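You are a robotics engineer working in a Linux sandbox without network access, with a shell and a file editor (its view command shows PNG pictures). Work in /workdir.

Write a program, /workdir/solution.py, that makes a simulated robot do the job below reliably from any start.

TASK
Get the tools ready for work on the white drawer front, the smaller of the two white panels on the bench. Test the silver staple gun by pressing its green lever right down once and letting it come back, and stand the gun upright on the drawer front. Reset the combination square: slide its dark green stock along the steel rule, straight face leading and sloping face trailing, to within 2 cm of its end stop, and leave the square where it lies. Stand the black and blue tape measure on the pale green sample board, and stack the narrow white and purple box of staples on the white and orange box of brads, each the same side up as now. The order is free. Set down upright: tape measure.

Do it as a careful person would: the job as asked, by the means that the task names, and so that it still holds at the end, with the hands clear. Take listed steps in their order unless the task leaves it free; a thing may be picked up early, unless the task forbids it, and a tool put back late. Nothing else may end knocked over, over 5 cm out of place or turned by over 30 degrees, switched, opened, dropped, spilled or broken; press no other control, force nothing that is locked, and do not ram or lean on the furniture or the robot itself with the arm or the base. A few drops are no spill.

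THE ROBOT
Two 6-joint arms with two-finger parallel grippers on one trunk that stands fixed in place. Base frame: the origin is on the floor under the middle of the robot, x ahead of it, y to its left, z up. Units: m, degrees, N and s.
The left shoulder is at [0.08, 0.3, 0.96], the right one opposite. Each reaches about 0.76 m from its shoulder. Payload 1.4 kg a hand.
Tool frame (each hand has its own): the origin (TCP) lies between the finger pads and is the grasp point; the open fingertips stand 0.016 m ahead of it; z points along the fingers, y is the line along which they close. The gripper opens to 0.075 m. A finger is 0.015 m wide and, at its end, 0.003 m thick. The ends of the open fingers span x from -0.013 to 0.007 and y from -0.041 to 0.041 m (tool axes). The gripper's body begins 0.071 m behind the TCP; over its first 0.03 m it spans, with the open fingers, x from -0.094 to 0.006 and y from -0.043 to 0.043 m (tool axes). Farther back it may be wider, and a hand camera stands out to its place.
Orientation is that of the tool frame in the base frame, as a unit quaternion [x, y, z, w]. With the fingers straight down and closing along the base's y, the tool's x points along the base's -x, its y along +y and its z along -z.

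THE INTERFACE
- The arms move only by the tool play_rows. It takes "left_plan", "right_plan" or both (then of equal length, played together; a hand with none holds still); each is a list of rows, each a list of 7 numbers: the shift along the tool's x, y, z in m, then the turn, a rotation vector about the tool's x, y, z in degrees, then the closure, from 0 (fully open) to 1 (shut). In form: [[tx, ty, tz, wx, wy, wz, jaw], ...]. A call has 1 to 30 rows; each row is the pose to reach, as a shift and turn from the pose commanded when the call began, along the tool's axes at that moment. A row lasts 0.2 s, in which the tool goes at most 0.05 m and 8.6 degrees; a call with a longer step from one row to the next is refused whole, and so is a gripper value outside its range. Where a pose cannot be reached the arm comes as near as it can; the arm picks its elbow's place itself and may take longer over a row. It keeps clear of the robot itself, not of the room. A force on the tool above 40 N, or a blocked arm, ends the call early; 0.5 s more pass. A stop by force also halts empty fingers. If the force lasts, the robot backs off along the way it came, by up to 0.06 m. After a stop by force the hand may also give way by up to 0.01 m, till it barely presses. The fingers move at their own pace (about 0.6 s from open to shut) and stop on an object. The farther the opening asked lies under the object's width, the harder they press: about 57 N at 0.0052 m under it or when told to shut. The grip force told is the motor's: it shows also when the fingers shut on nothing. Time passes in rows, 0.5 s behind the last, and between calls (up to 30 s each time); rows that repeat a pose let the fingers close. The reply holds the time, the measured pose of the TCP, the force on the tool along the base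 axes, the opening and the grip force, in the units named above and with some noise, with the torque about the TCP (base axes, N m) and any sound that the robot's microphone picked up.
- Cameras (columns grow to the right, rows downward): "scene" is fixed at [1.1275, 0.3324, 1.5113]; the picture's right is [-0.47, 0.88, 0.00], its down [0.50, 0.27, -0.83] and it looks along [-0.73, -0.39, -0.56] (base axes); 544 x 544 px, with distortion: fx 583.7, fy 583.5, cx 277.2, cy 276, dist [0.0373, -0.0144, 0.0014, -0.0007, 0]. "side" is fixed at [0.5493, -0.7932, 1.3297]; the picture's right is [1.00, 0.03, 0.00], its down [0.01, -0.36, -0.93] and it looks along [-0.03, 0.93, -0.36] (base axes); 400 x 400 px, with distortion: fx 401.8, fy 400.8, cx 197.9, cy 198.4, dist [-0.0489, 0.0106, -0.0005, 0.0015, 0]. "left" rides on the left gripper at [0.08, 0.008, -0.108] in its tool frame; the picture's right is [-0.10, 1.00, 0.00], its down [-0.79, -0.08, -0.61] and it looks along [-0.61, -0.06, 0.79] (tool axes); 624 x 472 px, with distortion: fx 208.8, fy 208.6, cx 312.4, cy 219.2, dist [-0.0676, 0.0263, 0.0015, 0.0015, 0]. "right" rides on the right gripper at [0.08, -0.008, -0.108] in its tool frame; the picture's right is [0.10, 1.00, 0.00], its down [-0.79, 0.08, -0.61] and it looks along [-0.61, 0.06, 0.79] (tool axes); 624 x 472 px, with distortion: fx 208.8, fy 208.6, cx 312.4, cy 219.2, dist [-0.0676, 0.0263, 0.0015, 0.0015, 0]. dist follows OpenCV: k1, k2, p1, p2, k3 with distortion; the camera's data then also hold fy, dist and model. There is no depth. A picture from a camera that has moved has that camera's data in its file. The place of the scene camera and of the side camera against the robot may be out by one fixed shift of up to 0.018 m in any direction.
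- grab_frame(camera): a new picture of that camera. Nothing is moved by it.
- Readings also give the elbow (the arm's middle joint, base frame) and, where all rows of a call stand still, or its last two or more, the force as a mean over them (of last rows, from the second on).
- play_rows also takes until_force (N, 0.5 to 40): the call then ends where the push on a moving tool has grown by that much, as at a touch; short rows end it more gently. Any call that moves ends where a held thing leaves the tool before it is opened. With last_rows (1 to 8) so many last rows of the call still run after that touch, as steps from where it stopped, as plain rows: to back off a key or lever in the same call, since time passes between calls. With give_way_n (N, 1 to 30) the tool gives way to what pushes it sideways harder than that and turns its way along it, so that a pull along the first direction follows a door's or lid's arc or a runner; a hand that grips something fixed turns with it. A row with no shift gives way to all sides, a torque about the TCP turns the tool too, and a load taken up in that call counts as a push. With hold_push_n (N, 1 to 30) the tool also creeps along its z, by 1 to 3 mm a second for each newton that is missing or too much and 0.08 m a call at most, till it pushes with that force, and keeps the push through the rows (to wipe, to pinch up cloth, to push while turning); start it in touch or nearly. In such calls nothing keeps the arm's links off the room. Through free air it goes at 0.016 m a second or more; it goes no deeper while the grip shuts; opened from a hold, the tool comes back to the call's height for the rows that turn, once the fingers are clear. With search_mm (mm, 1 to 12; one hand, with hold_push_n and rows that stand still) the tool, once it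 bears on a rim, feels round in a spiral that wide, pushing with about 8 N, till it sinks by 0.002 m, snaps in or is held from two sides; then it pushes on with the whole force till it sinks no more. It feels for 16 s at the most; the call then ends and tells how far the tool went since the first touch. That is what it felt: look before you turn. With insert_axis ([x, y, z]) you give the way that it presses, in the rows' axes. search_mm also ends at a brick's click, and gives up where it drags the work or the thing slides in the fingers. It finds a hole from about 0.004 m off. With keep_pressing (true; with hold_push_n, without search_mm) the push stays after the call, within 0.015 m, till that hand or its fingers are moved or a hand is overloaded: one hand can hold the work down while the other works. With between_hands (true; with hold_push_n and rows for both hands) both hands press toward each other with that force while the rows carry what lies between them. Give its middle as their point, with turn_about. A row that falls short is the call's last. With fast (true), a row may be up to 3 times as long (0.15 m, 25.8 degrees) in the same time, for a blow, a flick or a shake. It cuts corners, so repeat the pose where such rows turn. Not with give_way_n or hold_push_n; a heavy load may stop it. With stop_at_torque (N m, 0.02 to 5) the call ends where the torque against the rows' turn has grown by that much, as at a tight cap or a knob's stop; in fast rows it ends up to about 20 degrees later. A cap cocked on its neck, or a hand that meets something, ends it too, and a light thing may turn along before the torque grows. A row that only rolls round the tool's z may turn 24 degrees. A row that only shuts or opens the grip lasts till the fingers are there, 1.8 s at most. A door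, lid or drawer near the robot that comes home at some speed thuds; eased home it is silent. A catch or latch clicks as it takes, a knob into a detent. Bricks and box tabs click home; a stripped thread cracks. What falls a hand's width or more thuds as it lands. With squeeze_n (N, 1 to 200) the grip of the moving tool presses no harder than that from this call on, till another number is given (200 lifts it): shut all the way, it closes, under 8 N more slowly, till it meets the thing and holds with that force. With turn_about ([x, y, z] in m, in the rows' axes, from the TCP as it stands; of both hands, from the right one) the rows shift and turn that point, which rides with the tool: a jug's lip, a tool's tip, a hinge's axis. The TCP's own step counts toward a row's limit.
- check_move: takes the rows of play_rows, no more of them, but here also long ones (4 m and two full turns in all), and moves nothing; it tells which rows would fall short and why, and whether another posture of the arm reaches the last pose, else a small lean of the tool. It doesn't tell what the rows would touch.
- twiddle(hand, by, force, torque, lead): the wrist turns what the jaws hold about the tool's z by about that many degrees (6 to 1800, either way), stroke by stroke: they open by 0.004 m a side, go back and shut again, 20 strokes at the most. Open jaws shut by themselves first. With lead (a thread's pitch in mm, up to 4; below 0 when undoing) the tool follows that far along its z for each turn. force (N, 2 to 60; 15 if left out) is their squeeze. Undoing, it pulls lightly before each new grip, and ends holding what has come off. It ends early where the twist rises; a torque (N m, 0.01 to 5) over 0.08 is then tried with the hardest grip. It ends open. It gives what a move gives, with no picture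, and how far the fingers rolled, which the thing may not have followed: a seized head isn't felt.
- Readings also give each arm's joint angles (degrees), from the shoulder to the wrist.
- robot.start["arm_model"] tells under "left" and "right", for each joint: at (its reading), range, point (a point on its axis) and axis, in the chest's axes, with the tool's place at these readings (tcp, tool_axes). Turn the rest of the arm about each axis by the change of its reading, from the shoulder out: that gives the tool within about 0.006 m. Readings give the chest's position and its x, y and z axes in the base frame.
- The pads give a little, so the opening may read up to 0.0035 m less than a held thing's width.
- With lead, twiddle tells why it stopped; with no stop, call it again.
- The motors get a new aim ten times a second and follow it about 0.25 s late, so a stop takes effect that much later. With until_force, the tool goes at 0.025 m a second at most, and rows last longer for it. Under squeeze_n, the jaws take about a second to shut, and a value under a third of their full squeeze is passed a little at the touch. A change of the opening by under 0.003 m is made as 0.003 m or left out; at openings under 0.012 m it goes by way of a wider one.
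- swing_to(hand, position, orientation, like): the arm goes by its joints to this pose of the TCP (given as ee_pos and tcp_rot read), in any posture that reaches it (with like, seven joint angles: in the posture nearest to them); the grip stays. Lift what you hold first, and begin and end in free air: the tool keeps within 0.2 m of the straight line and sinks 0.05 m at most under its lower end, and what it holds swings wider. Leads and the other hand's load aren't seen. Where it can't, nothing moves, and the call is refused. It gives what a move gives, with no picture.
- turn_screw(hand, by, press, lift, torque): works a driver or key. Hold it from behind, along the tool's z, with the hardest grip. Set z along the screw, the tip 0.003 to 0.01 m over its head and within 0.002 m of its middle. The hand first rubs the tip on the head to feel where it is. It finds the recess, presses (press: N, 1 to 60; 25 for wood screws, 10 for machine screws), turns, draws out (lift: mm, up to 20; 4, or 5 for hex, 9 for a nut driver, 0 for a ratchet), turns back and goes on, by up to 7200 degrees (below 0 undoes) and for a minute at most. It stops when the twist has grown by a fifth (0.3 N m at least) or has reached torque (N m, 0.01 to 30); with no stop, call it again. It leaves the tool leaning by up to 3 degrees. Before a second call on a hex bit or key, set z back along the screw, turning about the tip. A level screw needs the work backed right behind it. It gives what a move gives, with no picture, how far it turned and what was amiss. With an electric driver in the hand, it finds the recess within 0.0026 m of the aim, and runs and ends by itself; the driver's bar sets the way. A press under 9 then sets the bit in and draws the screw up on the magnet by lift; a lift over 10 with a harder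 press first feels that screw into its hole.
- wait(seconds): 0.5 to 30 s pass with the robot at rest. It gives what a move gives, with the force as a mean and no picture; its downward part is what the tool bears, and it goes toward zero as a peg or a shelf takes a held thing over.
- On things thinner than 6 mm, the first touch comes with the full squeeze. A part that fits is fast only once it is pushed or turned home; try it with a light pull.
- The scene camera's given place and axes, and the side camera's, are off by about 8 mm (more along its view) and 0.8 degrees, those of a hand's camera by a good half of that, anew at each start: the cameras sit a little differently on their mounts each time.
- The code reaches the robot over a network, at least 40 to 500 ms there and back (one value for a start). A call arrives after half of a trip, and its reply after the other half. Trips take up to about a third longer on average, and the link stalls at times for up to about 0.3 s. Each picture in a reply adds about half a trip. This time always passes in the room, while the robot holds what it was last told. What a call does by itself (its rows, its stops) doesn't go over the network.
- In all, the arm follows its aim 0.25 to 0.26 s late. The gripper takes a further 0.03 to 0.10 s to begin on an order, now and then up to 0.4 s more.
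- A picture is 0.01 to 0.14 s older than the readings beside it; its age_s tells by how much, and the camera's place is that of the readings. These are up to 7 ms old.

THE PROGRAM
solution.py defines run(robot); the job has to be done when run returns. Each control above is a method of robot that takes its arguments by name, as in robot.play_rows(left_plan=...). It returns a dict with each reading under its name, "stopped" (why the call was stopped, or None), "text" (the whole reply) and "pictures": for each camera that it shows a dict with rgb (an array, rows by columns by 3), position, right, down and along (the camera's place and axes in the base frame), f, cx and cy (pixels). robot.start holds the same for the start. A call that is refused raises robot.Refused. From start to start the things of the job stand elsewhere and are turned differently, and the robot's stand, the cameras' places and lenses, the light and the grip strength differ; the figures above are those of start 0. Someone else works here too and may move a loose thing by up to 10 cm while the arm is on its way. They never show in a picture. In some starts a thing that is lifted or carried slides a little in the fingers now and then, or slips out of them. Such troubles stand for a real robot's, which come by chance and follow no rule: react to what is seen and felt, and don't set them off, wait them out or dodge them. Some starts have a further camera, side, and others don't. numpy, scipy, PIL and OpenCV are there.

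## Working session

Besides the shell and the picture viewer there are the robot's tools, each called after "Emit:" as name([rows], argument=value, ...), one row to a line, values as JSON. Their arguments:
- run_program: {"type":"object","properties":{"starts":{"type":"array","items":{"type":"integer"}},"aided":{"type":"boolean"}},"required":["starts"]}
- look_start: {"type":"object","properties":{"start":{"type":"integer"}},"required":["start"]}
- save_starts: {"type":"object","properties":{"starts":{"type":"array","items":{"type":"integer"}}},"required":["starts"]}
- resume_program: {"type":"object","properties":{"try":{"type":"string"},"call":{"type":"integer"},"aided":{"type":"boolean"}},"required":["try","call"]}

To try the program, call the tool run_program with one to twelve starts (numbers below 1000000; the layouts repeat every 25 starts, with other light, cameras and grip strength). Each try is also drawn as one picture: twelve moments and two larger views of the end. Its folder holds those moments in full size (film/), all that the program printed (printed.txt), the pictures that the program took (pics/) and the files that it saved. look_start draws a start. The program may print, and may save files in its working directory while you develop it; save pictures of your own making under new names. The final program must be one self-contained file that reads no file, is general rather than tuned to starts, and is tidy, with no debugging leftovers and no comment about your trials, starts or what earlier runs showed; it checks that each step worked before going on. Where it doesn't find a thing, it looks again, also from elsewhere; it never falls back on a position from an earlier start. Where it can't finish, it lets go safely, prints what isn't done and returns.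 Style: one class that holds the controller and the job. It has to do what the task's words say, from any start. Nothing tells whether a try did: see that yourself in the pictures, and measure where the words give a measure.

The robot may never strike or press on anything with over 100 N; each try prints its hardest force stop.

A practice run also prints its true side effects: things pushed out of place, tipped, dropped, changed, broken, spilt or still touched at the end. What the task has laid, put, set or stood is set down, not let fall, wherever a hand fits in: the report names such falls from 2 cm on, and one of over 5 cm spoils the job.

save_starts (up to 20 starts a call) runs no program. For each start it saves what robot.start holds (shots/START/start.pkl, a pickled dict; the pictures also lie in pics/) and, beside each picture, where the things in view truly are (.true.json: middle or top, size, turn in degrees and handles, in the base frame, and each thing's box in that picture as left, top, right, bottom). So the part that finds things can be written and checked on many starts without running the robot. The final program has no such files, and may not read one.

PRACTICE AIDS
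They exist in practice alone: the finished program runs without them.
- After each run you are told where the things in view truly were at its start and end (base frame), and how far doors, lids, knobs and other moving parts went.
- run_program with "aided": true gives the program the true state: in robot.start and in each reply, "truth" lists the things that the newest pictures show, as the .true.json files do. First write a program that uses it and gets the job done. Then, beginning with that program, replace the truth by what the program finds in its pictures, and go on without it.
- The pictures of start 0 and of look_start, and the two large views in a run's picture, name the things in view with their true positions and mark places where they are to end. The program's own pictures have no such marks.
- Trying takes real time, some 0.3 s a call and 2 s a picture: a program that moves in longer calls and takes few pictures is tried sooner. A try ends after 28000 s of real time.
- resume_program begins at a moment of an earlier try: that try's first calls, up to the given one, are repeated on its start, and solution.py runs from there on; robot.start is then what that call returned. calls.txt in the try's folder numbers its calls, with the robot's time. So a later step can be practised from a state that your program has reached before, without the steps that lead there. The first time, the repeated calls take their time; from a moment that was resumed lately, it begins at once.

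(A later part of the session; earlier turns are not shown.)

Emit:
resume_program(try="013_start0", call=57, aided=true)

```text
start 0: the program ran to its end; ended at 135 s after 22 calls; force stops 0; side effects: stapler lever is still touched; picture: runs/014_start0/film.png
truly, at the start (base frame, m): staple gun lever middle [0.53, -0.125, 0.985], turned to -0.0 degrees (shut 0.0, open 18.0); staple gun middle [0.53, -0.1, 0.942], turned -90.0 degrees; drawer front middle [0.719, 0.062, 0.889], turned -86.0 degrees; tape measure middle [0.43, -0.04, 0.913], turned -90.0 degrees; painted sample board middle [0.53, -0.135, 0.886], turned -90.0 degrees; square stock middle [0.559, 0.141, 0.888], slid to 0.08 (shut 0.0, open 0.18); staple box middle [0.458, 0.066, 0.892], turned -98.0 degrees; brad box middle [0.43, -0.16, 0.895], turned -90.0 degrees; combination square middle [0.52, 0.13, 0.881], turned -90.0 degrees; lamp lead connector middle [0.675, -0.295, 0.884], turned -90.0 degrees; lamp lead middle [0.68, -0.355, 0.883]; cross-head screwdriver middle [0.52, -0.695, 0.895], turned -90.0 degrees; lamp lead middle [0.68, -0.505, 0.883]
truly, at the end (base frame, m): staple gun lever middle [0.715, -0.03, 0.984], turned to -0.0 degrees (shut 0.0, open 18.0); staple gun middle [0.714, -0.005, 0.941], turned -86.0 degrees; drawer front middle [0.719, 0.062, 0.889], turned -86.0 degrees; tape measure middle [0.43, -0.04, 0.913], turned -90.0 degrees; painted sample board middle [0.53, -0.134, 0.886], turned -90.0 degrees; square stock middle [0.559, 0.141, 0.888], slid to 0.08 (shut 0.0, open 0.18); staple box middle [0.458, 0.066, 0.892], turned -98.0 degrees; brad box middle [0.43, -0.16, 0.895], turned -90.0 degrees; third hinge screw middle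 [0.885, -0.037, 0.914], slid to 0.0 (shut 0.0, open 0.012); fourth hinge screw middle [0.885, -0.083, 0.902], slid to 0.012 (shut 0.0, open 0.012); combination square middle [0.52, 0.13, 0.881], turned -90.0 degrees; impact driver battery left release key middle [0.802, -0.287, 0.906], turned to -0.0 degrees (shut 0.0, open 8.0); lamp lead connector middle [0.675, -0.295, 0.884], turned -90.0 degrees; cabinet door middle [1.015, 0.14, 0.897], turned -90.0 degrees; impact driver middle [0.771, -0.332, 1.023], turned 10.0 degrees; impact driver trigger middle [0.809, -0.325, 1.04], slid to -0.0 (shut 0.0, open 0.008)
truly, parts that move: staple gun lever turns from 0 (shut) to 18 (open) degrees: -0 at the start, -0 to 17.7 on the way, -0 at the end; square stock slides from 0 (shut) to 180 (open) mm: 80 at the start, 80 to 80 on the way, 80 at the end; impact driver direction switch turns from -24 (shut) to 24 (open) degrees: -24 at the start, -24 to -24 on the way, -24 at the end; impact driver trigger slides from 0 (shut) to 8 (open) mm: -0 at the start, -0 to -0 on the way, -0 at the end; impact driver battery left release key turns from 0 (shut) to 8 (open) degrees: -0 at the start, -0 to -0 on the way, -0 at the end; third hinge screw slides from 0 (shut) to 12 (open) mm: 0 at the start, 0 to 0 on the way, 0 at the end; fourth hinge screw slides from 0 (shut) to 12 (open) mm: 12 at the start, 12 to 12 on the way, 12 at the end
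hold [0.7275, 0.0234, 1.0127] [20.6, 65.8, 0.0, 50.9, -26.9, 81.4, 89.5] [-10.2, -4.5, -6.4] 111.2 None
up [0.7275, 0.0234, 1.0124] [20.6, 65.8, 0.0, 50.8, -26.7, 81.4, 89.5] [-9.7, -3.7, -8.0] 112.3 None
up [0.7278, 0.0238, 1.0134] [20.6, 65.8, 0.0, 50.4, -26.2, 81.4, 89.5] [-9.9, -4.7, -6.2] 113.5 None
up [0.728, 0.0213, 0.9867] [20.4, 66.3, 0.0, 50.6, -21.4, 81.4, 89.5] [-1.4, -1.0, -1.0] 115.1 stopped in row 2 (right hand): the arm was blocked; the commanded pose is now the measured one
down [0.7278, 0.0213, 0.9865] [20.4, 66.3, 0.0, 51.0, -22.1, 81.5, 89.6] [0.8, -0.9, -0.5] 116.2 None
down [0.7276, 0.0212, 0.9864] [20.4, 66.3, 0.0, 51.2, -22.5, 81.5, 89.7] [0.0, 0.0, -1.1] 117.3 None
down [0.7272, 0.021, 0.9861] [20.4, 66.2, 0.0, 51.9, -23.8, 81.5, 89.8] [1.6, 0.5, -1.0] 118.5 None
down [0.7268, 0.0209, 0.986] [20.4, 66.2, 0.0, 52.3, -24.6, 81.4, 89.8] [2.3, -0.5, -0.7] 119.6 None
down [0.7264, 0.0207, 0.9856] [20.4, 66.2, 0.0, 52.6, -25.2, 81.4, 89.8] [2.6, 1.0, -0.1] 120.7 None
down [0.726, 0.0207, 0.9855] [20.4, 66.2, 0.0, 53.0, -26.0, 81.4, 89.8] [2.4, 1.0, -0.7] 121.8 None
down [0.7259, 0.0208, 0.9856] [20.4, 66.2, 0.0, 53.2, -26.4, 81.3, 89.7] [3.6, 0.1, -0.4] 122.9 None
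down [0.7258, 0.0204, 0.9854] [20.4, 66.2, 0.0, 53.5, -26.9, 81.3, 89.7] [2.5, 0.5, -0.6] 124.0 None
down [0.725, 0.02, 0.9855] [20.4, 66.2, 0.0, 54.1, -28.1, 81.2, 89.6] [3.6, 1.7, -0.3] 125.2 None
down [0.7249, 0.0201, 0.9854] [20.4, 66.2, 0.0, 54.1, -28.2, 81.2, 89.6] [2.3, 0.0, -0.1] 126.3 None
down [0.7241, 0.0203, 0.9851] [20.4, 66.2, 0.0, 54.8, -29.5, 81.2, 89.5] [4.4, 1.1, -0.8] 127.4 None
down [0.7231, 0.0198, 0.9852] [20.4, 66.2, 0.0, 55.4, -30.7, 81.2, 89.4] [5.1, 1.2, -1.3] 128.6 None
down [0.723, 0.0202, 0.985] [20.4, 66.2, 0.0, 55.4, -30.7, 81.2, 89.4] [2.0, 0.1, -0.5] 129.7 None
down [0.7227, 0.0203, 0.9848] [20.4, 66.2, 0.0, 55.8, -31.3, 81.2, 89.3] [4.3, 1.1, 0.8] 130.8 None
down [0.7222, 0.0203, 0.9847] [20.4, 66.2, 0.0, 56.1, -31.9, 81.2, 89.2] [5.0, 0.8, -0.3] 131.9 None
down [0.7223, 0.0199, 0.9848] [20.4, 66.2, 0.0, 56.3, -32.3, 81.2, 89.2] [4.5, 1.8, 0.9] 133.0 None
down [0.722, 0.0186, 0.9851] [20.3, 66.1, 0.0, 56.6, -33.0, 81.2, 89.1] [10.4, 4.4, -1.5] 134.1 None
down [0.7214, 0.0194, 0.9846] [20.4, 66.2, 0.0, 56.7, -33.2, 81.2, 89.1] [3.9, 1.5, -0.1] 135.2 None
```

```bash
cd /workdir; ls; ls src dev runs; wc -l src/*; cat src/0_head.py
```

```text
dev
pics
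runs
shots
solution.py
src
start0
view
dev:
a8.py
base.py
cam.py
e1.py
e2.py
e3.py
e4.py
e5.py
e6.py
e7.py
e8.py
fake.py
fitk.py
g1.py
geo.py
geo2.py
geo3.py
kin0.py
mont.py
s2.py
scenecams.pkl
summ.py
t_ik.py

runs:
003_start0
004_start0
005_start0
006_start0
007_start0
008_start0
009_start0
010_start3
010_start7
011_start3
011_start7
012_start12
012_start3
013_start0
014_start0

src:
0_head.py
1_move.py
3_job.py
aided.py
  112 src/0_head.py
  255 src/1_move.py
  240 src/3_job.py
   56 src/aided.py
  663 total
"""Gets the tools on the bench ready for work.

The robot tests the staple gun and stands it on the drawer front, stands the tape measure on the
sample board, stacks the staples on the brads and resets the combination square.

Poses are 4 x 4 matrices in the base frame, lengths are in metres and angles in degrees.  A thing's
own frame has its origin in the middle of its underside and its x axis along its length.
"""
import cv2
import numpy as np
from scipy.spatial.transform import Rotation

X, Y, Z = np.eye(3)

# The arms.  Joints: base, shoulder, elbow, wrist pitch, wrist yaw, roll.
SIDE = {"left": 1, "right": -1}
LOWEST = np.array([-90, -60, 29, -86.5, -85, -116])
HIGHEST = np.array([90, 116, 168, 86.5, 85, 116])
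STIFFNESS = np.radians([80, 80, 80, 10, 10, 10])  # N m per degree
FRICTION = np.array([0.15, 0.65, 0.45, 0.3, 0.25, 0.2])  # dead band of each joint
DITHER = np.array([0.35, 1.1, -0.95, 0.6, 0.45, 0.45])
PARKED = np.array([0.0, -5, 80, 84, 0, 0])
WIDEST = 0.075
FINGERTIP = 0.016

# The things.
BENCH = 0.88
WEIGHT = {"gun": 8.0, "tape": 2.5, "staples": 3.0}
LEVER_HEIGHT, LEVER_PIVOT, LEVER_TRAVEL = 0.093, -0.040, 18.0
GUN_BALANCE = -0.010
RECESS_FLOOR = 0.011
# Boxes that hold each thing, as x, y and z ranges in millimetres.
SOLIDS = {
    "gun": [(-85, 85, -14, 14, 0, 42), (-85, -43, -13, 13, 42, 100), (-43, 86, -11, 11, 88, 98)],
    "board": [(-110, 110, -65, 65, 0, 12)],
    "front": [(-225, 225, -75, 75, 0, 19)],
    "rule": [(-150, 150, -12, 12, 0, 3)],
    "stock": [(-30, 28, -12, 12, 0, 10), (-40, 20, 12, 50, 0, 22), (-40, -10, 50, 100, 0, 15)],
    "tape": [(-36, 34, -17, 17, 0, 50), (-30, 26, -16, 16, 50, 67)],
    "staples": [(-50, 50, -20, 20, 0, 25)],
    "brads": [(-42.5, 42.5, -27.5, 27.5, 0, 30)],
}


def shift(vector):
    """Pose that only moves by the vector (or poses for several vectors)."""
    vector = np.asarray(vector, float)
    pose = np.tile(np.eye(4), vector.shape[:-1] + (1, 1))
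    pose[..., :3, 3] = vector
    return pose


def turn(axis, degrees=1.0):
    """Pose that only turns about the axis (or poses for several angles)."""
    vector = np.asarray(degrees, float)[..., None] * axis
    pose = np.tile(np.eye(4), vector.shape[:-1] + (1, 1))
    matrices = Rotation.from_rotvec(vector.reshape(-1, 3), degrees=True).as_matrix()
    pose[..., :3, :3] = matrices.reshape(vector.shape[:-1] + (3, 3))
    return pose


def apply(pose, points):
    return np.asarray(points) @ np.swapaxes(pose[..., :3, :3], -1, -2) + pose[..., :3, 3][
        (..., None, slice(None)) if pose.ndim > 2 else ...]


def rotation_vector(pose):
    return Rotation.from_matrix(pose[..., :3, :3]).as_rotvec(degrees=True)


def heading(pose):
    return np.degrees(np.arctan2(pose[..., 1, 0], pose[..., 0, 0]))


def wrap(degrees, period=360):
    return (degrees + period / 2) % period - period / 2


def tool_pose(position, pointing, closing):
    """Pose of a hand from the way its fingers point and the line along which they close."""
    z = np.asarray(pointing, float) / np.linalg.norm(pointing)
    y = closing - z * (z @ closing)
    y /= np.linalg.norm(y)
    pose = shift(position)
    pose[:3, :3] = np.stack([np.cross(y, z), y, z], 1)
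    return pose


def blend(start, end, parts):
    """Poses at the given parts of the straight way from one pose to another."""
    parts = np.asarray(parts, float)
    poses = start @ turn(rotation_vector(np.linalg.inv(start) @ end), parts)
    poses[..., :3, 3] = start[:3, 3] + parts[..., None] * (end[:3, 3] - start[:3, 3])
    return poses


class BenchJob:
    """The controller of the two arms, their eyes, and the job."""

    def __init__(self, robot):
        self.robot = robot
        self.reading = robot.start
        self.aim = {hand: self.read_pose(hand) for hand in SIDE}  # what the motors were told
        self.goal = {hand: self.read_joints(hand) for hand in SIDE}  # where the joints should be
        self.slack = {hand: np.zeros(6) for hand in SIDE}
        self.sag = {hand: np.zeros(6) for hand in SIDE}
        self.push = {hand: np.zeros(6) for hand in SIDE}  # force and torque the hand exerts
        self.opening = {hand: WIDEST for hand in SIDE}
        self.misplaced = {hand: np.zeros(6) for hand in SIDE}  # true pose against the read one
        self.held = {hand: None for hand in SIDE}  # name and pose in the hand
        self.things = {}
        self.sounds = ""
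```

```bash
cd /workdir; cat src/1_move.py
```

```text
    # ---------------------------------------------------------------- kinematics

    @staticmethod
    def links(hand, joints):
        """Frames of the elbow, the wrist's pitch joint, its yaw joint and the tool."""
        q = np.moveaxis(np.asarray(joints, float), -1, 0)
        elbow = (shift([0.06, 0.3 * SIDE[hand], 0.96]) @ turn(Z, q[0]) @ shift(0.02 * X)
                 @ turn(Y, q[1]) @ shift(0.264 * Z))
        pitch = elbow @ turn(Y, q[2] - 90) @ shift([0.245, 0, 0.06])
        yaw = pitch @ turn(Y, q[3]) @ shift(0.074 * X)
        tool = yaw @ turn(Z, q[4]) @ turn(Y, 90) @ turn(Z, q[5]) @ shift([0.044, 0, 0.1663])
        return elbow, pitch, yaw, tool

    def forward(self, hand, joints):
        return self.links(hand, joints)[-1]

    @staticmethod
    def inverse(hand, pose):
        """Joint angles for a pose of the tool; out of reach, the elbow comes out too straight."""
        x, y, z, tip = np.moveaxis(pose[..., :3, :], -1, 0)
        wrist = tip - 0.1663 * z - 0.044 * x - [0.06, 0.3 * SIDE[hand], 0.96]
        base = np.arctan2(wrist[..., 1], wrist[..., 0])
        cos, sin = np.cos(base), np.sin(base)
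        pitch = np.arctan2(-z[..., 2], z[..., 0] * cos + z[..., 1] * sin)
        yaw = np.arcsin(np.clip(z[..., 1] * cos - z[..., 0] * sin, -1, 1))
        out = np.hypot(wrist[..., 0], wrist[..., 1]) - 0.02 - 0.074 * np.cos(pitch)
        up = wrist[..., 2] + 0.074 * np.sin(pitch)
        span, upper, lower = np.hypot(out, up), 0.264, np.hypot(0.245, 0.06)
        rise = np.arccos(np.clip((upper**2 + span**2 - lower**2) / (2 * upper * span), -1, 1))
        bend = np.arccos(np.clip((upper**2 + lower**2 - span**2) / (2 * upper * lower), -1, 1))
        shoulder = np.pi / 2 - np.arctan2(up, out) - rise
        elbow = np.pi - bend + np.arctan2(0.06, 0.245)
        top = np.stack([np.sin(pitch) * cos, np.sin(pitch) * sin, np.cos(pitch)], -1)
        roll = np.arctan2((y * top).sum(-1), -(x * top).sum(-1))
        joints = [base, shoulder, elbow, pitch - shoulder - elbow + np.pi / 2, yaw, roll]
        return np.degrees(np.stack(joints, -1))

    @staticmethod
    def room(joints):
        """Degrees left to the nearest joint limit; below zero the posture can't be taken."""
        return np.minimum(joints - LOWEST, HIGHEST - joints).min(-1)

    def jacobian(self, hand, joints):
        """Shift (m) and turn (rad) of the tool for a radian of each joint, as rows."""
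        here = self.forward(hand, joints)
        moved = self.forward(hand, joints + 0.01 * np.eye(6))
        return np.hstack([(moved[:, :3, 3] - here[:3, 3]) / np.radians(0.01),
                          rotation_vector(moved @ np.linalg.inv(here)) / 0.01])

    def read_pose(self, hand):
        pose = shift(self.reading[hand + "_ee_pos"])
        pose[:3, :3] = Rotation.from_quat(self.reading[hand + "_tcp_rot"]).as_matrix()
        return pose

    def read_joints(self, hand):
        return self.inverse(hand, self.read_pose(hand))

    @staticmethod
    def displace(pose, change):
        """The pose shifted by change[:3] and turned on the spot by change[3:]."""
        moved = turn(change[3:]) @ pose
        moved[..., :3, 3] = pose[..., :3, 3] + change[:3]
        return moved

    def true_pose(self, hand):
        return self.displace(self.read_pose(hand), self.misplaced[hand])

    def joints_for(self, hand, pose):
        """Joint readings at which the hand truly is at the pose, leaning outward if it must."""
        pose = self.displace(pose, -self.misplaced[hand])
        out = pose[:3, 3] - [0.06, 0.3 * SIDE[hand], 0]
        across = np.cross(out, Z) / np.hypot(*out[:2])
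        leans = np.array(sorted(np.arange(-30.0, 75), key=lambda lean: abs(lean - 0.1)))
        poses = turn(across, leans) @ pose
        poses[:, :3, 3] = pose[:3, 3]
        joints = self.inverse(hand, poses)
        joints[:, 5] = joints[:, 5].clip(LOWEST[5] + 1, HIGHEST[5] - 1)
        possible = np.flatnonzero(self.room(joints) > 0.5)
        if not len(possible):
            raise RuntimeError(f"the {hand} hand can't reach {pose[:3, 3].round(2)}")
        return joints[possible[0]]

    # ---------------------------------------------------------------- keeping clear

    def arm_balls(self, hand, joints, opening):
        """Balls that fill the hand and the forearm: their centres and their radii."""
        half = opening / 2
        balls = []
        for z, back, thick in ((13, 0, 4), (2, -8, 8), (-10, -16, 12), (-25, -29, 17),
                               (-42, -46, 23), (-60, -80, 28)):
            radius = min(thick / 2, 6)
            for x in np.linspace(min(back + radius, 6 - radius), 6 - radius, 2 - back // 25):
                for y in {radius, thick - radius}:
                    balls += [(x, side * (y + 1000 * half), z, radius) for side in (-1, 1)]
        wide = max(43, 1000 * half + 28) - 10
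        balls += [(x, y, z, 10) for x in (-84, -58, -30, -4) for z in (-80, -94)
                  for y in np.linspace(-wide, wide, 4)]
        balls += [(-44, 0, z, 34) for z in (-125, -150, -180)]
        balls += [(x, 0, -122, 12) for x in (0, 22, 44, 66)] + [(88, 8 * SIDE[hand], -118, 19)]
        balls = np.array(balls) / 1000
        elbow, pitch, _, tool = self.links(hand, joints)
        parts = np.linspace(0, 1, 6)[:, None]
        forearm = pitch[..., None, :3, 3] * (1 - parts) + elbow[..., None, :3, 3] * parts
        centres = apply(self.displace(tool, self.misplaced[hand]), balls[:, :3])
        return np.concatenate([centres, forearm], -2), np.r_[balls[:, 3], [0.042] * len(parts)]

    def gap_to_things(self, centres, radii, ignore=()):
        """Least distance of a set of balls (or of each of several sets) from the things."""
        gap = centres[..., 2] - BENCH if "bench" not in ignore else np.ones(centres.shape[:-1])
        for name, pose in self.things.items():
            if name in ignore:
                continue
            local = (centres - pose[:3, 3]) @ pose[:3, :3]
            for solid in np.array(SOLIDS[name]) / 1000:
                outside = np.maximum(solid[::2] - local, local - solid[1::2]).clip(0)
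                gap = np.minimum(gap, np.sqrt((outside**2).sum(-1)))
        return (gap - radii).min(-1)

    def clearance(self, hand, joints, opening, ignore=(), other=None):
        """Least distance of the arm from the things and from the other arm, for each posture."""
        centres, radii = self.arm_balls(hand, joints, opening)
        partner = "left" if hand == "right" else "right"
        others, sizes = self.arm_balls(partner, self.goal[partner] if other is None else other,
                                       self.opening[partner])
        apart = np.linalg.norm(centres[..., ::3, None, :] - others[::3], axis=-1)
        apart = (apart - radii[::3, None] - sizes[::3]).min((-1, -2))
        return np.minimum(self.gap_to_things(centres, radii, ignore), apart - 0.02)

    # ---------------------------------------------------------------- moving

    def send(self, hand, aims, **options):
        """Plays joint aims as rows; raises where the arm was stopped."""
        aims = self.forward(hand, np.clip(aims, LOWEST - [0, 0, 6, 0.7, 0, 0], HIGHEST + 0.7))
        poses, last = [], self.aim[hand]
        for aim in aims:
            step = np.linalg.inv(last) @ aim
            parts = int(max(np.linalg.norm(step[:3, 3]) / 0.048,
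                            np.linalg.norm(rotation_vector(step)) / 8.3)) + 1
            poses.extend(blend(last, aim, np.arange(1, parts + 1) / parts))
            last = aim
        jaw = float(np.clip(1 - self.opening[hand] / WIDEST, 0, 1))
        self.sounds = ""
        while poses:
            steps = np.linalg.inv(self.aim[hand]) @ np.array(poses[:30])
            turns = rotation_vector(steps)
            too_far = np.flatnonzero(np.linalg.norm(turns, axis=1) > 160)
            count = too_far[0] if len(too_far) else len(steps)
            rows = np.c_[steps[:, :3, 3], turns, np.full(len(steps), jaw)][:count]
            self.reading = self.robot.play_rows(**{hand + "_plan": rows.tolist()}, **options)
            self.aim[hand], poses = poses[count - 1], poses[count:]
            self.sounds += " ".join(line for line in self.reading["text"].splitlines()
                                    if line.startswith("heard"))
            if self.reading["stopped"]:
                self.goal[hand] = self.read_joints(hand)
                self.aim[hand] = self.read_pose(hand)
                raise RuntimeError(self.reading["stopped"])

    def give(self, hand, joints, push):
        """How far the soft joints give way when the hand exerts a force and torque."""
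        return self.jacobian(hand, joints) @ push / STIFFNESS if np.any(push) else np.zeros(6)

    def drive(self, hand, path, speed=0.15, push=None, **options):
        """Takes the joints smoothly through a path, making up for their friction and their give.

        The force and torque that the hand exerts change evenly to `push` on the way.
        """
        path = np.vstack([self.goal[hand], path])
        poses = self.forward(hand, path)
        steps = np.linalg.inv(poses[:-1]) @ poses[1:]
        lengths = np.maximum(np.linalg.norm(steps[:, :3, 3], axis=1),
                             0.005 * np.abs(np.diff(path, axis=0)).max(1))
        way = np.r_[0, np.cumsum(lengths + 1e-9)]
        start = self.push[hand]
        push = start if push is None else np.asarray(push, float)
        count = int(max(way[-1] / (0.2 * speed), np.linalg.norm(push[:3] - start[:3]) / 2)) + 2
        aims = []
        for time in np.arange(1, count + 1) / count:
            part = time - 0.09 * np.sin(2 * np.pi * time)
            joints = np.array([np.interp(part * way[-1], way, column) for column in path.T])
            self.slack[hand] = np.clip(self.slack[hand] + 3 * (joints - self.goal[hand]),
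                                       -FRICTION, FRICTION)
            self.goal[hand] = joints
            aims.append(joints + self.slack[hand] + self.sag[hand]
                        + self.give(hand, joints, start + part * (push - start)))
        self.push[hand] = push
        self.send(hand, aims + aims[-1:], **options)

    def glide(self, hand, poses, speed=0.06, **options):
        """Takes the tool along straight lines through true poses."""
        last = self.displace(self.forward(hand, self.goal[hand]), self.misplaced[hand])
        path = []
        for pose in np.reshape(poses, (-1, 4, 4)):
            path += [self.joints_for(hand, part) for part in blend(last, pose, np.arange(1, 7) / 6)]
            last = pose
        self.drive(hand, path, speed, **options)

    def settle(self, hand, within=0.002):
        """Shakes the joints out of their dead band until the tool rests where it should."""
        goal = self.goal[hand]
        wanted = self.forward(hand, goal)[:3, 3]
        for attempt in range(3):
            if np.linalg.norm(self.read_pose(hand)[:3, 3] - wanted) < within:
                return
            if attempt:
                self.sag[hand] = np.clip(self.sag[hand] + goal - self.read_joints(hand), -2, 2)
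            middle = goal + self.sag[hand] + self.give(hand, goal, self.push[hand])
            self.slack[hand] = np.zeros(6)
            swings = np.repeat([1, -0.85, 0.7, -0.55, 0.4, -0.2, 0], 2)[:-1]
            self.send(hand, middle + swings[:, None] * DITHER)

    def grip(self, hand, opening):
        """Opens or shuts the fingers on the spot and returns how far apart they come to rest."""
        self.opening[hand] = opening
        self.send(hand, [self.inverse(hand, self.aim[hand])] * 4)
        return self.reading[hand + "_width"]

    def travel(self, hand, joints):
        """Takes an empty hand to a posture by the shortest way that keeps clear of everything."""
        def above(posture, back, up):
            pose = self.displace(self.forward(hand, posture), self.misplaced[hand])
            return self.joints_for(hand, shift(up * Z) @ pose @ shift(-back * Z))

        def detours(posture):
            found = [[]]
            for back, up in ((0, 0.04), (0.04, 0.02), (0, 0.09), (0.05, 0.09), (0, 0.15)):
                try:
                    found.append([above(posture, back, up)])
                except RuntimeError:
                    pass
            return found

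        start = self.goal[hand]
        opening = max(self.opening[hand], self.reading[hand + "_width"])
        ends = self.clearance(hand, np.array([start, joints]), opening)
        folded = np.r_[(start[0] + joints[0]) / 2, -10, 85, 60, 0, (start[5] + joints[5]) / 2]
        routes = [np.array([start] + first + middle + last + [joints]) for first in detours(start)
                  for last in detours(joints) for middle in ([], [folded])]
        routes.sort(key=lambda route: np.abs(np.diff(route, axis=0)).max(1).sum())
        best, least = None, -1.0
        for route in routes:
            path = np.vstack([np.linspace(a, b, int(np.abs(b - a).max() / 3) + 2)
                              for a, b in zip(route, route[1:])])
            tips = self.forward(hand, path)[:, :3, 3]
            wanted = np.minimum(0.03, np.minimum(
                *(end + 0.25 * np.linalg.norm(tips - tip, axis=1) - 0.002
                  for end, tip in zip(ends, tips[[0, -1]]))))
            spare = (self.clearance(hand, path, opening) - wanted).min()
            if spare > least:
                best, least = path, spare
            if spare > 0:
                break
        if least < -0.015:
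            raise RuntimeError(f"the {hand} hand finds no free way")
        self.drive(hand, best, 0.14)
```

```bash
cd /workdir; cat src/3_job.py; cat src/aided.py
```

```text
    # ---------------------------------------------------------------- taking and setting down

    def bearing(self, hand):
        """Force and torque with which the hand carries what it holds."""
        name, in_hand = self.held[hand]
        tool = self.true_pose(hand)
        middle = apply(tool @ in_hand, [GUN_BALANCE if name == "gun" else 0, 0, 0.03])
        force = WEIGHT[name] * Z
        return np.r_[force, np.cross(middle - tool[:3, 3], force)]

    def approach(self, hand, name, grasp, opening, distances):
        """Brings the open fingers to a grasp, given in the thing's frame, looking on the way."""
        planned = self.things[name]
        self.opening[hand] = opening
        for index, distance in enumerate(distances):
            pose = self.things[name] @ grasp @ shift(-distance * Z)
            if index:
                self.glide(hand, pose)
            else:
                self.travel(hand, self.joints_for(hand, pose))
            self.inspect(hand, name)
        self.glide(hand, self.things[name] @ grasp, 0.04)
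        self.settle(hand)
        self.inspect(hand, name)

    def take(self, hand, name, thickness):
        width = self.grip(hand, 0)
        if abs(width - thickness) > 0.007:
            raise RuntimeError(f"the fingers didn't close on the {name}")
        self.held[hand] = name, np.linalg.inv(self.true_pose(hand)) @ self.things.pop(name)

    def carry(self, hand, poses, speed=0.06, **options):
        """Takes the held thing through poses of its own."""
        self.glide(hand, np.array(poses) @ np.linalg.inv(self.held[hand][1]), speed, **options)

    def set_down(self, hand, place, opening, back):
        name, in_hand = self.held[hand]
        self.carry(hand, [shift(0.004 * Z) @ place], 0.03)
        self.note("low", hand, name)
        self.carry(hand, [shift(-0.002 * Z) @ place], 0.02, push=np.zeros(6))
        self.note("down", hand, name)
        self.things[name], self.held[hand] = place, None
        self.grip(hand, opening)
        self.glide(hand, place @ np.linalg.inv(in_hand) @ shift(-back * Z), 0.05)
        self.note("left", hand, name)
        self.inspect(hand, name)

    def plan_transfer(self, name, places, height, opening, depth, lift):
        """Best hand, grasp across the thing's width, and place among those given with a cost."""
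        start = self.things[name]
        poses, costs = np.array([pose for pose, _ in places]), np.array([c for _, c in places])
        options = []
        for hand in SIDE:
            for side in (1, -1):
                for tilt in np.arange(-60, 61, 7.5):
                    pointing = apply(turn(Y, tilt), -Z)
                    grasp = tool_pose(height * Z - depth * pointing, pointing, side * Y)
                    grasp = grasp @ shift(0.002 * X)
                    pick = self.inverse(hand, shift([[0, 0, 0], [0, 0, lift]]) @ start @ grasp)
                    if self.room(pick).min() < 1:
                        continue
                    ends = self.inverse(hand, shift([[[0, 0, 0]], [[0, 0, 0.015]]]) @ poses @ grasp)
                    room = np.minimum(self.room(ends).min(0), self.room(pick).min())
                    cost = (costs + abs(tilt) / 45 + np.abs(wrap(heading(poses) - heading(start))) / 120
                            + np.maximum(10 - room, 0) / 5 + np.abs(ends[0, :, 4]) / 90
                            + np.abs(ends[0, :, 5] - pick[0, 5]) / 240)
                    options += [(cost[i], hand, grasp, poses[i]) for i in np.flatnonzero(room > 1)]
        options.sort(key=lambda option: option[0])
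        best = None
        for cost, hand, grasp, place in options[:150]:
            if best and cost > best[0]:
                break
            way = self.inverse(hand, shift(lift * Z) @ blend(
                start, shift((start[2, 3] - place[2, 3]) * Z) @ place, np.linspace(0, 1, 12)) @ grasp)
            if np.abs(np.diff(way, axis=0)).max() > 40 or self.room(way).min() < -6:
                continue
            ends = self.inverse(hand, np.array([start, place]) @ grasp)
            gap = self.clearance(hand, np.vstack([ends, way]), opening,
                                 (name, "bench", "board", "brads", "rule")).min()
            low = self.clearance(hand, ends, opening, (name,)).min()
            cost += max(0.02 - gap, 0) / 0.005 + max(0.003 - low, 0) / 0.001
            if gap > 0.002 and (not best or cost < best[0]):
                best = cost, hand, grasp, place
        return best

    def transfer(self, name, support, places, height, depth, thickness, opening, lift):
        plan = self.plan_transfer(name, places, height, opening, depth, lift)
        if not plan:
            raise RuntimeError(f"there is no way to move the {name}")
        cost, hand, grasp, place = plan
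        print(name, hand, round(cost, 2), "tilt", np.degrees(np.arcsin(grasp[0, 2])).round(),
              "turn", wrap(heading(place) - heading(self.things[name])).round())
        self.approach(hand, name, grasp, opening, (0.065, 0.035) if name == "tape" else (0.06, 0.03))
        start = self.things[name]
        self.take(hand, name, thickness)
        self.note("taken", hand, name)
        self.carry(hand, [shift(0.002 * Z) @ start], push=self.bearing(hand))
        self.carry(hand, [shift(lift * Z) @ start], 0.05)
        self.note("lifted", hand, name)
        self.inspect(hand, name)
        self.carry(hand, [shift((start[2, 3] + lift - place[2, 3]) * Z) @ place], 0.08)
        self.settle(hand)
        self.note("over", hand, name)
        self.inspect(hand, support)
        self.set_down(hand, place, opening, 0.06)
        self.travel(hand, PARKED)

    # ---------------------------------------------------------------- the job

    def test_gun(self):
        """Pinches the end of the lever, so the gun can't tip, and presses until it fires."""
        hand, reach = "right", 0.120
        gun = self.things["gun"]
        end = np.array([LEVER_PIVOT + reach, 0, LEVER_HEIGHT])
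        for lean in range(0, 40):
            pointing = apply(turn(X, lean), -Z)
            grasp = tool_pose(end - 0.009 * pointing / -pointing[2], pointing, Y)
            if self.room(self.inverse(hand, shift(0.006 * Z) @ gun @ grasp)) > 1:
                break
        self.approach(hand, "gun", grasp, 0.06, (0.05, 0.02))
        width = self.grip(hand, 0)
        self.note("pinch %d" % lean, hand, "gun")
        if abs(width - 0.0225) > 0.005:
            raise RuntimeError("the fingers didn't close on the lever")
        gun, start = self.things["gun"], self.true_pose(hand)
        self.goal[hand] = self.read_joints(hand)
        axis, forward = gun[:3, 1], -gun[:3, 0]

        def pressed(drop):
            angle = min(drop / 0.052, 1) * LEVER_TRAVEL
            inward = reach * (1 - np.cos(np.radians(angle)))
            return self.displace(start, np.r_[inward * forward - drop * Z, 1.1 * angle * axis])

        last = 4
        for force in (8, 12, 16, 19, 21, 22.5, 24, 25.5, 27, 28.5, 30):
            drop = max(start[2, 3] - self.true_pose(hand)[2, 3], 0) + 0.002 * (force - last)
            last = force
            push = np.r_[force * (0.3 * min(drop / 0.052, 1) * forward - Z),
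                         0.45 * min(force / 12, 1) * axis]
            self.glide(hand, pressed(drop), 0.04, push=push)
            if "thud" in self.sounds or force > 24:
                self.note("press %.1f" % force, hand, "gun")
            if "thud" in self.sounds:
                break
        self.glide(hand, [pressed(drop / 2), start], 0.04, push=np.zeros(6))
        self.grip(hand, 0.06)
        self.glide(hand, start @ shift(-0.04 * Z))
        self.note("tested", hand, "gun")
        self.inspect(hand, "gun")

    def stand_gun(self):
        """Takes the gun by its lever with a level hand and stands it in the drawer front's panel."""
        hand, opening = "right", 0.036
        gun, front = self.things["gun"], self.things["front"]
        options = []
        for slant in range(0, 36, 5):
            pointing = apply(turn(Z, slant), Y)
            grasp = tool_pose([GUN_BALANCE - 0.005, 0, LEVER_HEIGHT] + 0.018 * pointing, pointing, Z)
            way = self.inverse(hand, gun @ grasp @ shift(-np.linspace(0, 0.06, 4)[:, None] * Z))
            gap = self.clearance(hand, way, opening, ("gun",)).min()
            options.append((max(0.015 - gap, 0) * 1000 + abs(slant - 12) / 5, gap, slant, grasp, self.room(way).min()))
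        _, gap, slant, grasp, room = min(options, key=lambda option: option[0])
        print("gun slant", slant, round(gap, 3), round(room))
        if front[1, 0] > 0:
            front = front @ turn(Z, 180)
        place = front @ shift([0.06, -0.004, RECESS_FLOOR])
        self.approach(hand, "gun", grasp, opening, (0.06,))
        start = self.things["gun"]
        self.take(hand, "gun", 0.010)
        self.note("taken", hand, "gun")
        self.carry(hand, [shift(0.002 * Z) @ start], push=self.bearing(hand))
        self.note("borne", hand, "gun")
        self.carry(hand, [shift(0.022 * Z) @ start], 0.04)
        self.note("lifted", hand, "gun")
        self.settle(hand)
        self.note("lifted", hand, "gun")
        self.inspect(hand, "gun")
        self.carry(hand, [shift(0.023 * Z) @ place], 0.06)
        self.note("over", hand, "gun")
        self.inspect(hand, "front")
        self.set_down(hand, place, opening, 0.06)
        self.travel(hand, PARKED)

    def stand_tape(self):
        board = self.things["board"]
        places = [(board @ shift([x, y, 0.012]) @ turn(Z, angle), np.hypot(x, 2 * y) * 10)
                  for x in (-0.04, 0, 0.04) for y in (-0.015, 0, 0.015) for angle in range(0, 360, 15)]
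        self.transfer("tape", "board", places, 0.036, 0.0, 0.033, 0.07, 0.027)

    def stack_boxes(self):
        brads = self.things["brads"]
        places = [(brads @ shift(0.030 * Z) @ turn(Z, angle), abs(wrap(angle, 180)) / 45)
                  for angle in range(0, 360, 15)]
        self.transfer("staples", "brads", places, 0.005, FINGERTIP, 0.04, 0.07, 0.045)

    def reset_square(self):
        """Pins the rule with the right hand and draws the stock along with a finger of the left."""
        rule, stock = self.things["rule"], self.things["stock"]
        tip = shift([-0.003, 0, -FINGERTIP])
        for lean in range(10, 60):
            pin = rule @ tool_pose([0.13, 0, 0.003], [-0.45, np.tan(np.radians(lean)), -1], -X) @ tip
            if self.room(self.inverse("right", shift(0.02 * Z) @ pin)) > 5:
                break
        self.opening["right"] = 0
        self.travel("right", self.joints_for("right", shift(0.04 * Z) @ pin))
        self.inspect("right", "rule")
        self.glide("right", shift(0.008 * Z) @ pin)
        self.settle("right")
        self.inspect("right", "rule")
        for lean2 in range(10, 60):
            hook = stock @ turn(Y, 10) @ tool_pose([0, 0, 0], np.tan(np.radians(lean2)) * Y - Z, -X)
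            hook[:3, 3] = apply(stock, [0.040, 0, 0.003])
            hook = hook @ shift([-0.003, WIDEST / 2, -FINGERTIP])
            if self.room(self.inverse("left", shift(0.02 * Z) @ hook)) > 5:
                break
        print("square", lean, lean2, self.clearance("left", self.inverse("left", hook), WIDEST, ("rule", "stock", "bench")))
        self.opening["left"] = WIDEST
        self.travel("left", self.joints_for("left", shift(0.04 * Z) @ hook))
        self.inspect("left", "stock")
        self.glide("right", pin, push=np.r_[-8 * Z, 0, 0, 0])
        self.note("pinned", "right", "rule")
        self.glide("left", shift(0.008 * Z) @ hook)
        self.settle("left")
        self.inspect("left", "stock")
        self.glide("left", hook, push=np.r_[-1.5 * Z, 0, 0, 0])
        self.note("hooked", "left", "stock")
        for way in (0.02, 0.04, 0.06, 0.08, 0.10):
            self.glide("left", shift(-way * rule[:3, 0]) @ hook, 0.04)
            self.note("slid", "left", "stock")
        self.inspect("left", "stock")
        self.glide("left", shift(-0.085 * rule[:3, 0]) @ hook, push=np.zeros(6))
        self.glide("left", shift(0.04 * Z - 0.08 * rule[:3, 0]) @ hook)
        self.glide("right", pin, push=np.zeros(6))
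        self.glide("right", shift(0.04 * Z) @ pin)
        self.note("done", "right", "rule")
        for hand in SIDE:
            self.inspect(hand, "stock")
        for hand in SIDE:
            self.travel(hand, PARKED)


import pickle, traceback
np.set_printoptions(precision=4, suppress=True, linewidth=200)
NAMES = {"staple gun": "gun", "painted sample board": "board", "drawer front": "front", "combination square": "rule",
         "tape measure": "tape", "staple box": "staples", "brad box": "brads"}
class Aided(BenchJob):
    log = []
    T = {}
    def absorb(self, truth):
        for t in truth or []:
            self.T[t["name"]] = t
        held = [h[0] for h in self.held.values() if h]
        for k, n in NAMES.items():
            if k in self.T and n not in held:
                t = self.T[k]
                self.things[n] = shift([*t["centre"][:2], t["foot_top_z"][0]]) @ turn(Z, t["yaw"])
        if "square stock" in self.T and "rule" in self.things:
            self.things["stock"] = self.things["rule"] @ shift((self.T["square stock"]["now"] - 0.08) * X)
    def snap(self, cam, tag):
        r = self.robot.grab_frame(camera=cam)
        self.absorb(r.get("truth"))
        self.log.append(dict(tag=tag, cam=cam, pic=r["pictures"][cam], truth=dict(self.T), held=dict(self.held),
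                             read={k: v for k, v in self.reading.items() if k not in ("pictures", "truth", "arm_model")}))
    def inspect(self, hand, name):
        self.snap(hand, self.stage + ":" + name)
    def note(self, what, hand, name):
        self.absorb(self.reading.get("truth"))
        key = {v: k for k, v in NAMES.items()}.get(name, "square stock")
        t = self.T[key]
        q = self.read_joints(hand); d = q - self.inverse(hand, self.aim[hand])
        e = (self.read_pose(hand)[:3, 3] - self.forward(hand, self.goal[hand])[:3, 3]) * 1000
        extra = self.T["staple gun lever"]["now"] if name == "gun" else self.T["combination square"]["centre"] if name == "stock" else ""
        print(f"  {what:10s} err {e.round(1)} dq {(q - self.goal[hand]).round(1)} defl {d.round(1)} Fz {self.reading[hand + '_wrist_force'][2]} w {self.reading[hand + '_width']} {t['centre']} {t.get('yaw', t.get('now'))} {t.get('tilt', '')} {extra} {self.sounds}")
    def run(self):
        self.absorb(self.robot.start["truth"])
        for hand in SIDE:
            self.glide(hand, shift([-0.02, 0, 0.12]) @ self.read_pose(hand), 0.15)
            self.drive(hand, PARKED)
        for hand in SIDE:
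            for k, q in enumerate(([22, 25, 54, 84, 0, 0], [15, 8, 58, 84, 0, 0], [30, 30, 38, 84, 0, 0])):
                self.drive(hand, np.array(q) * [-SIDE[hand], 1, 1, 1, 1, 1]); self.snap(hand, f"survey{k}")
            self.drive(hand, PARKED)
        self.snap("scene", "scene")
        for step in STEPS:
            self.stage = step
            try:
                getattr(self, step)()
            except RuntimeError as e:
                print("FAILED", step, e); break
        self.snap("scene", "end")
        for l in self.log: l["pic"] = dict(l["pic"], rgb=cv2.imencode(".png", l["pic"]["rgb"])[1])
        pickle.dump(self.log, open("log.pkl", "wb"))
STEPS = ["test_gun", "stand_gun", "stand_tape", "stack_boxes", "reset_square"]
def run(robot):
    Aided(robot).run()
```

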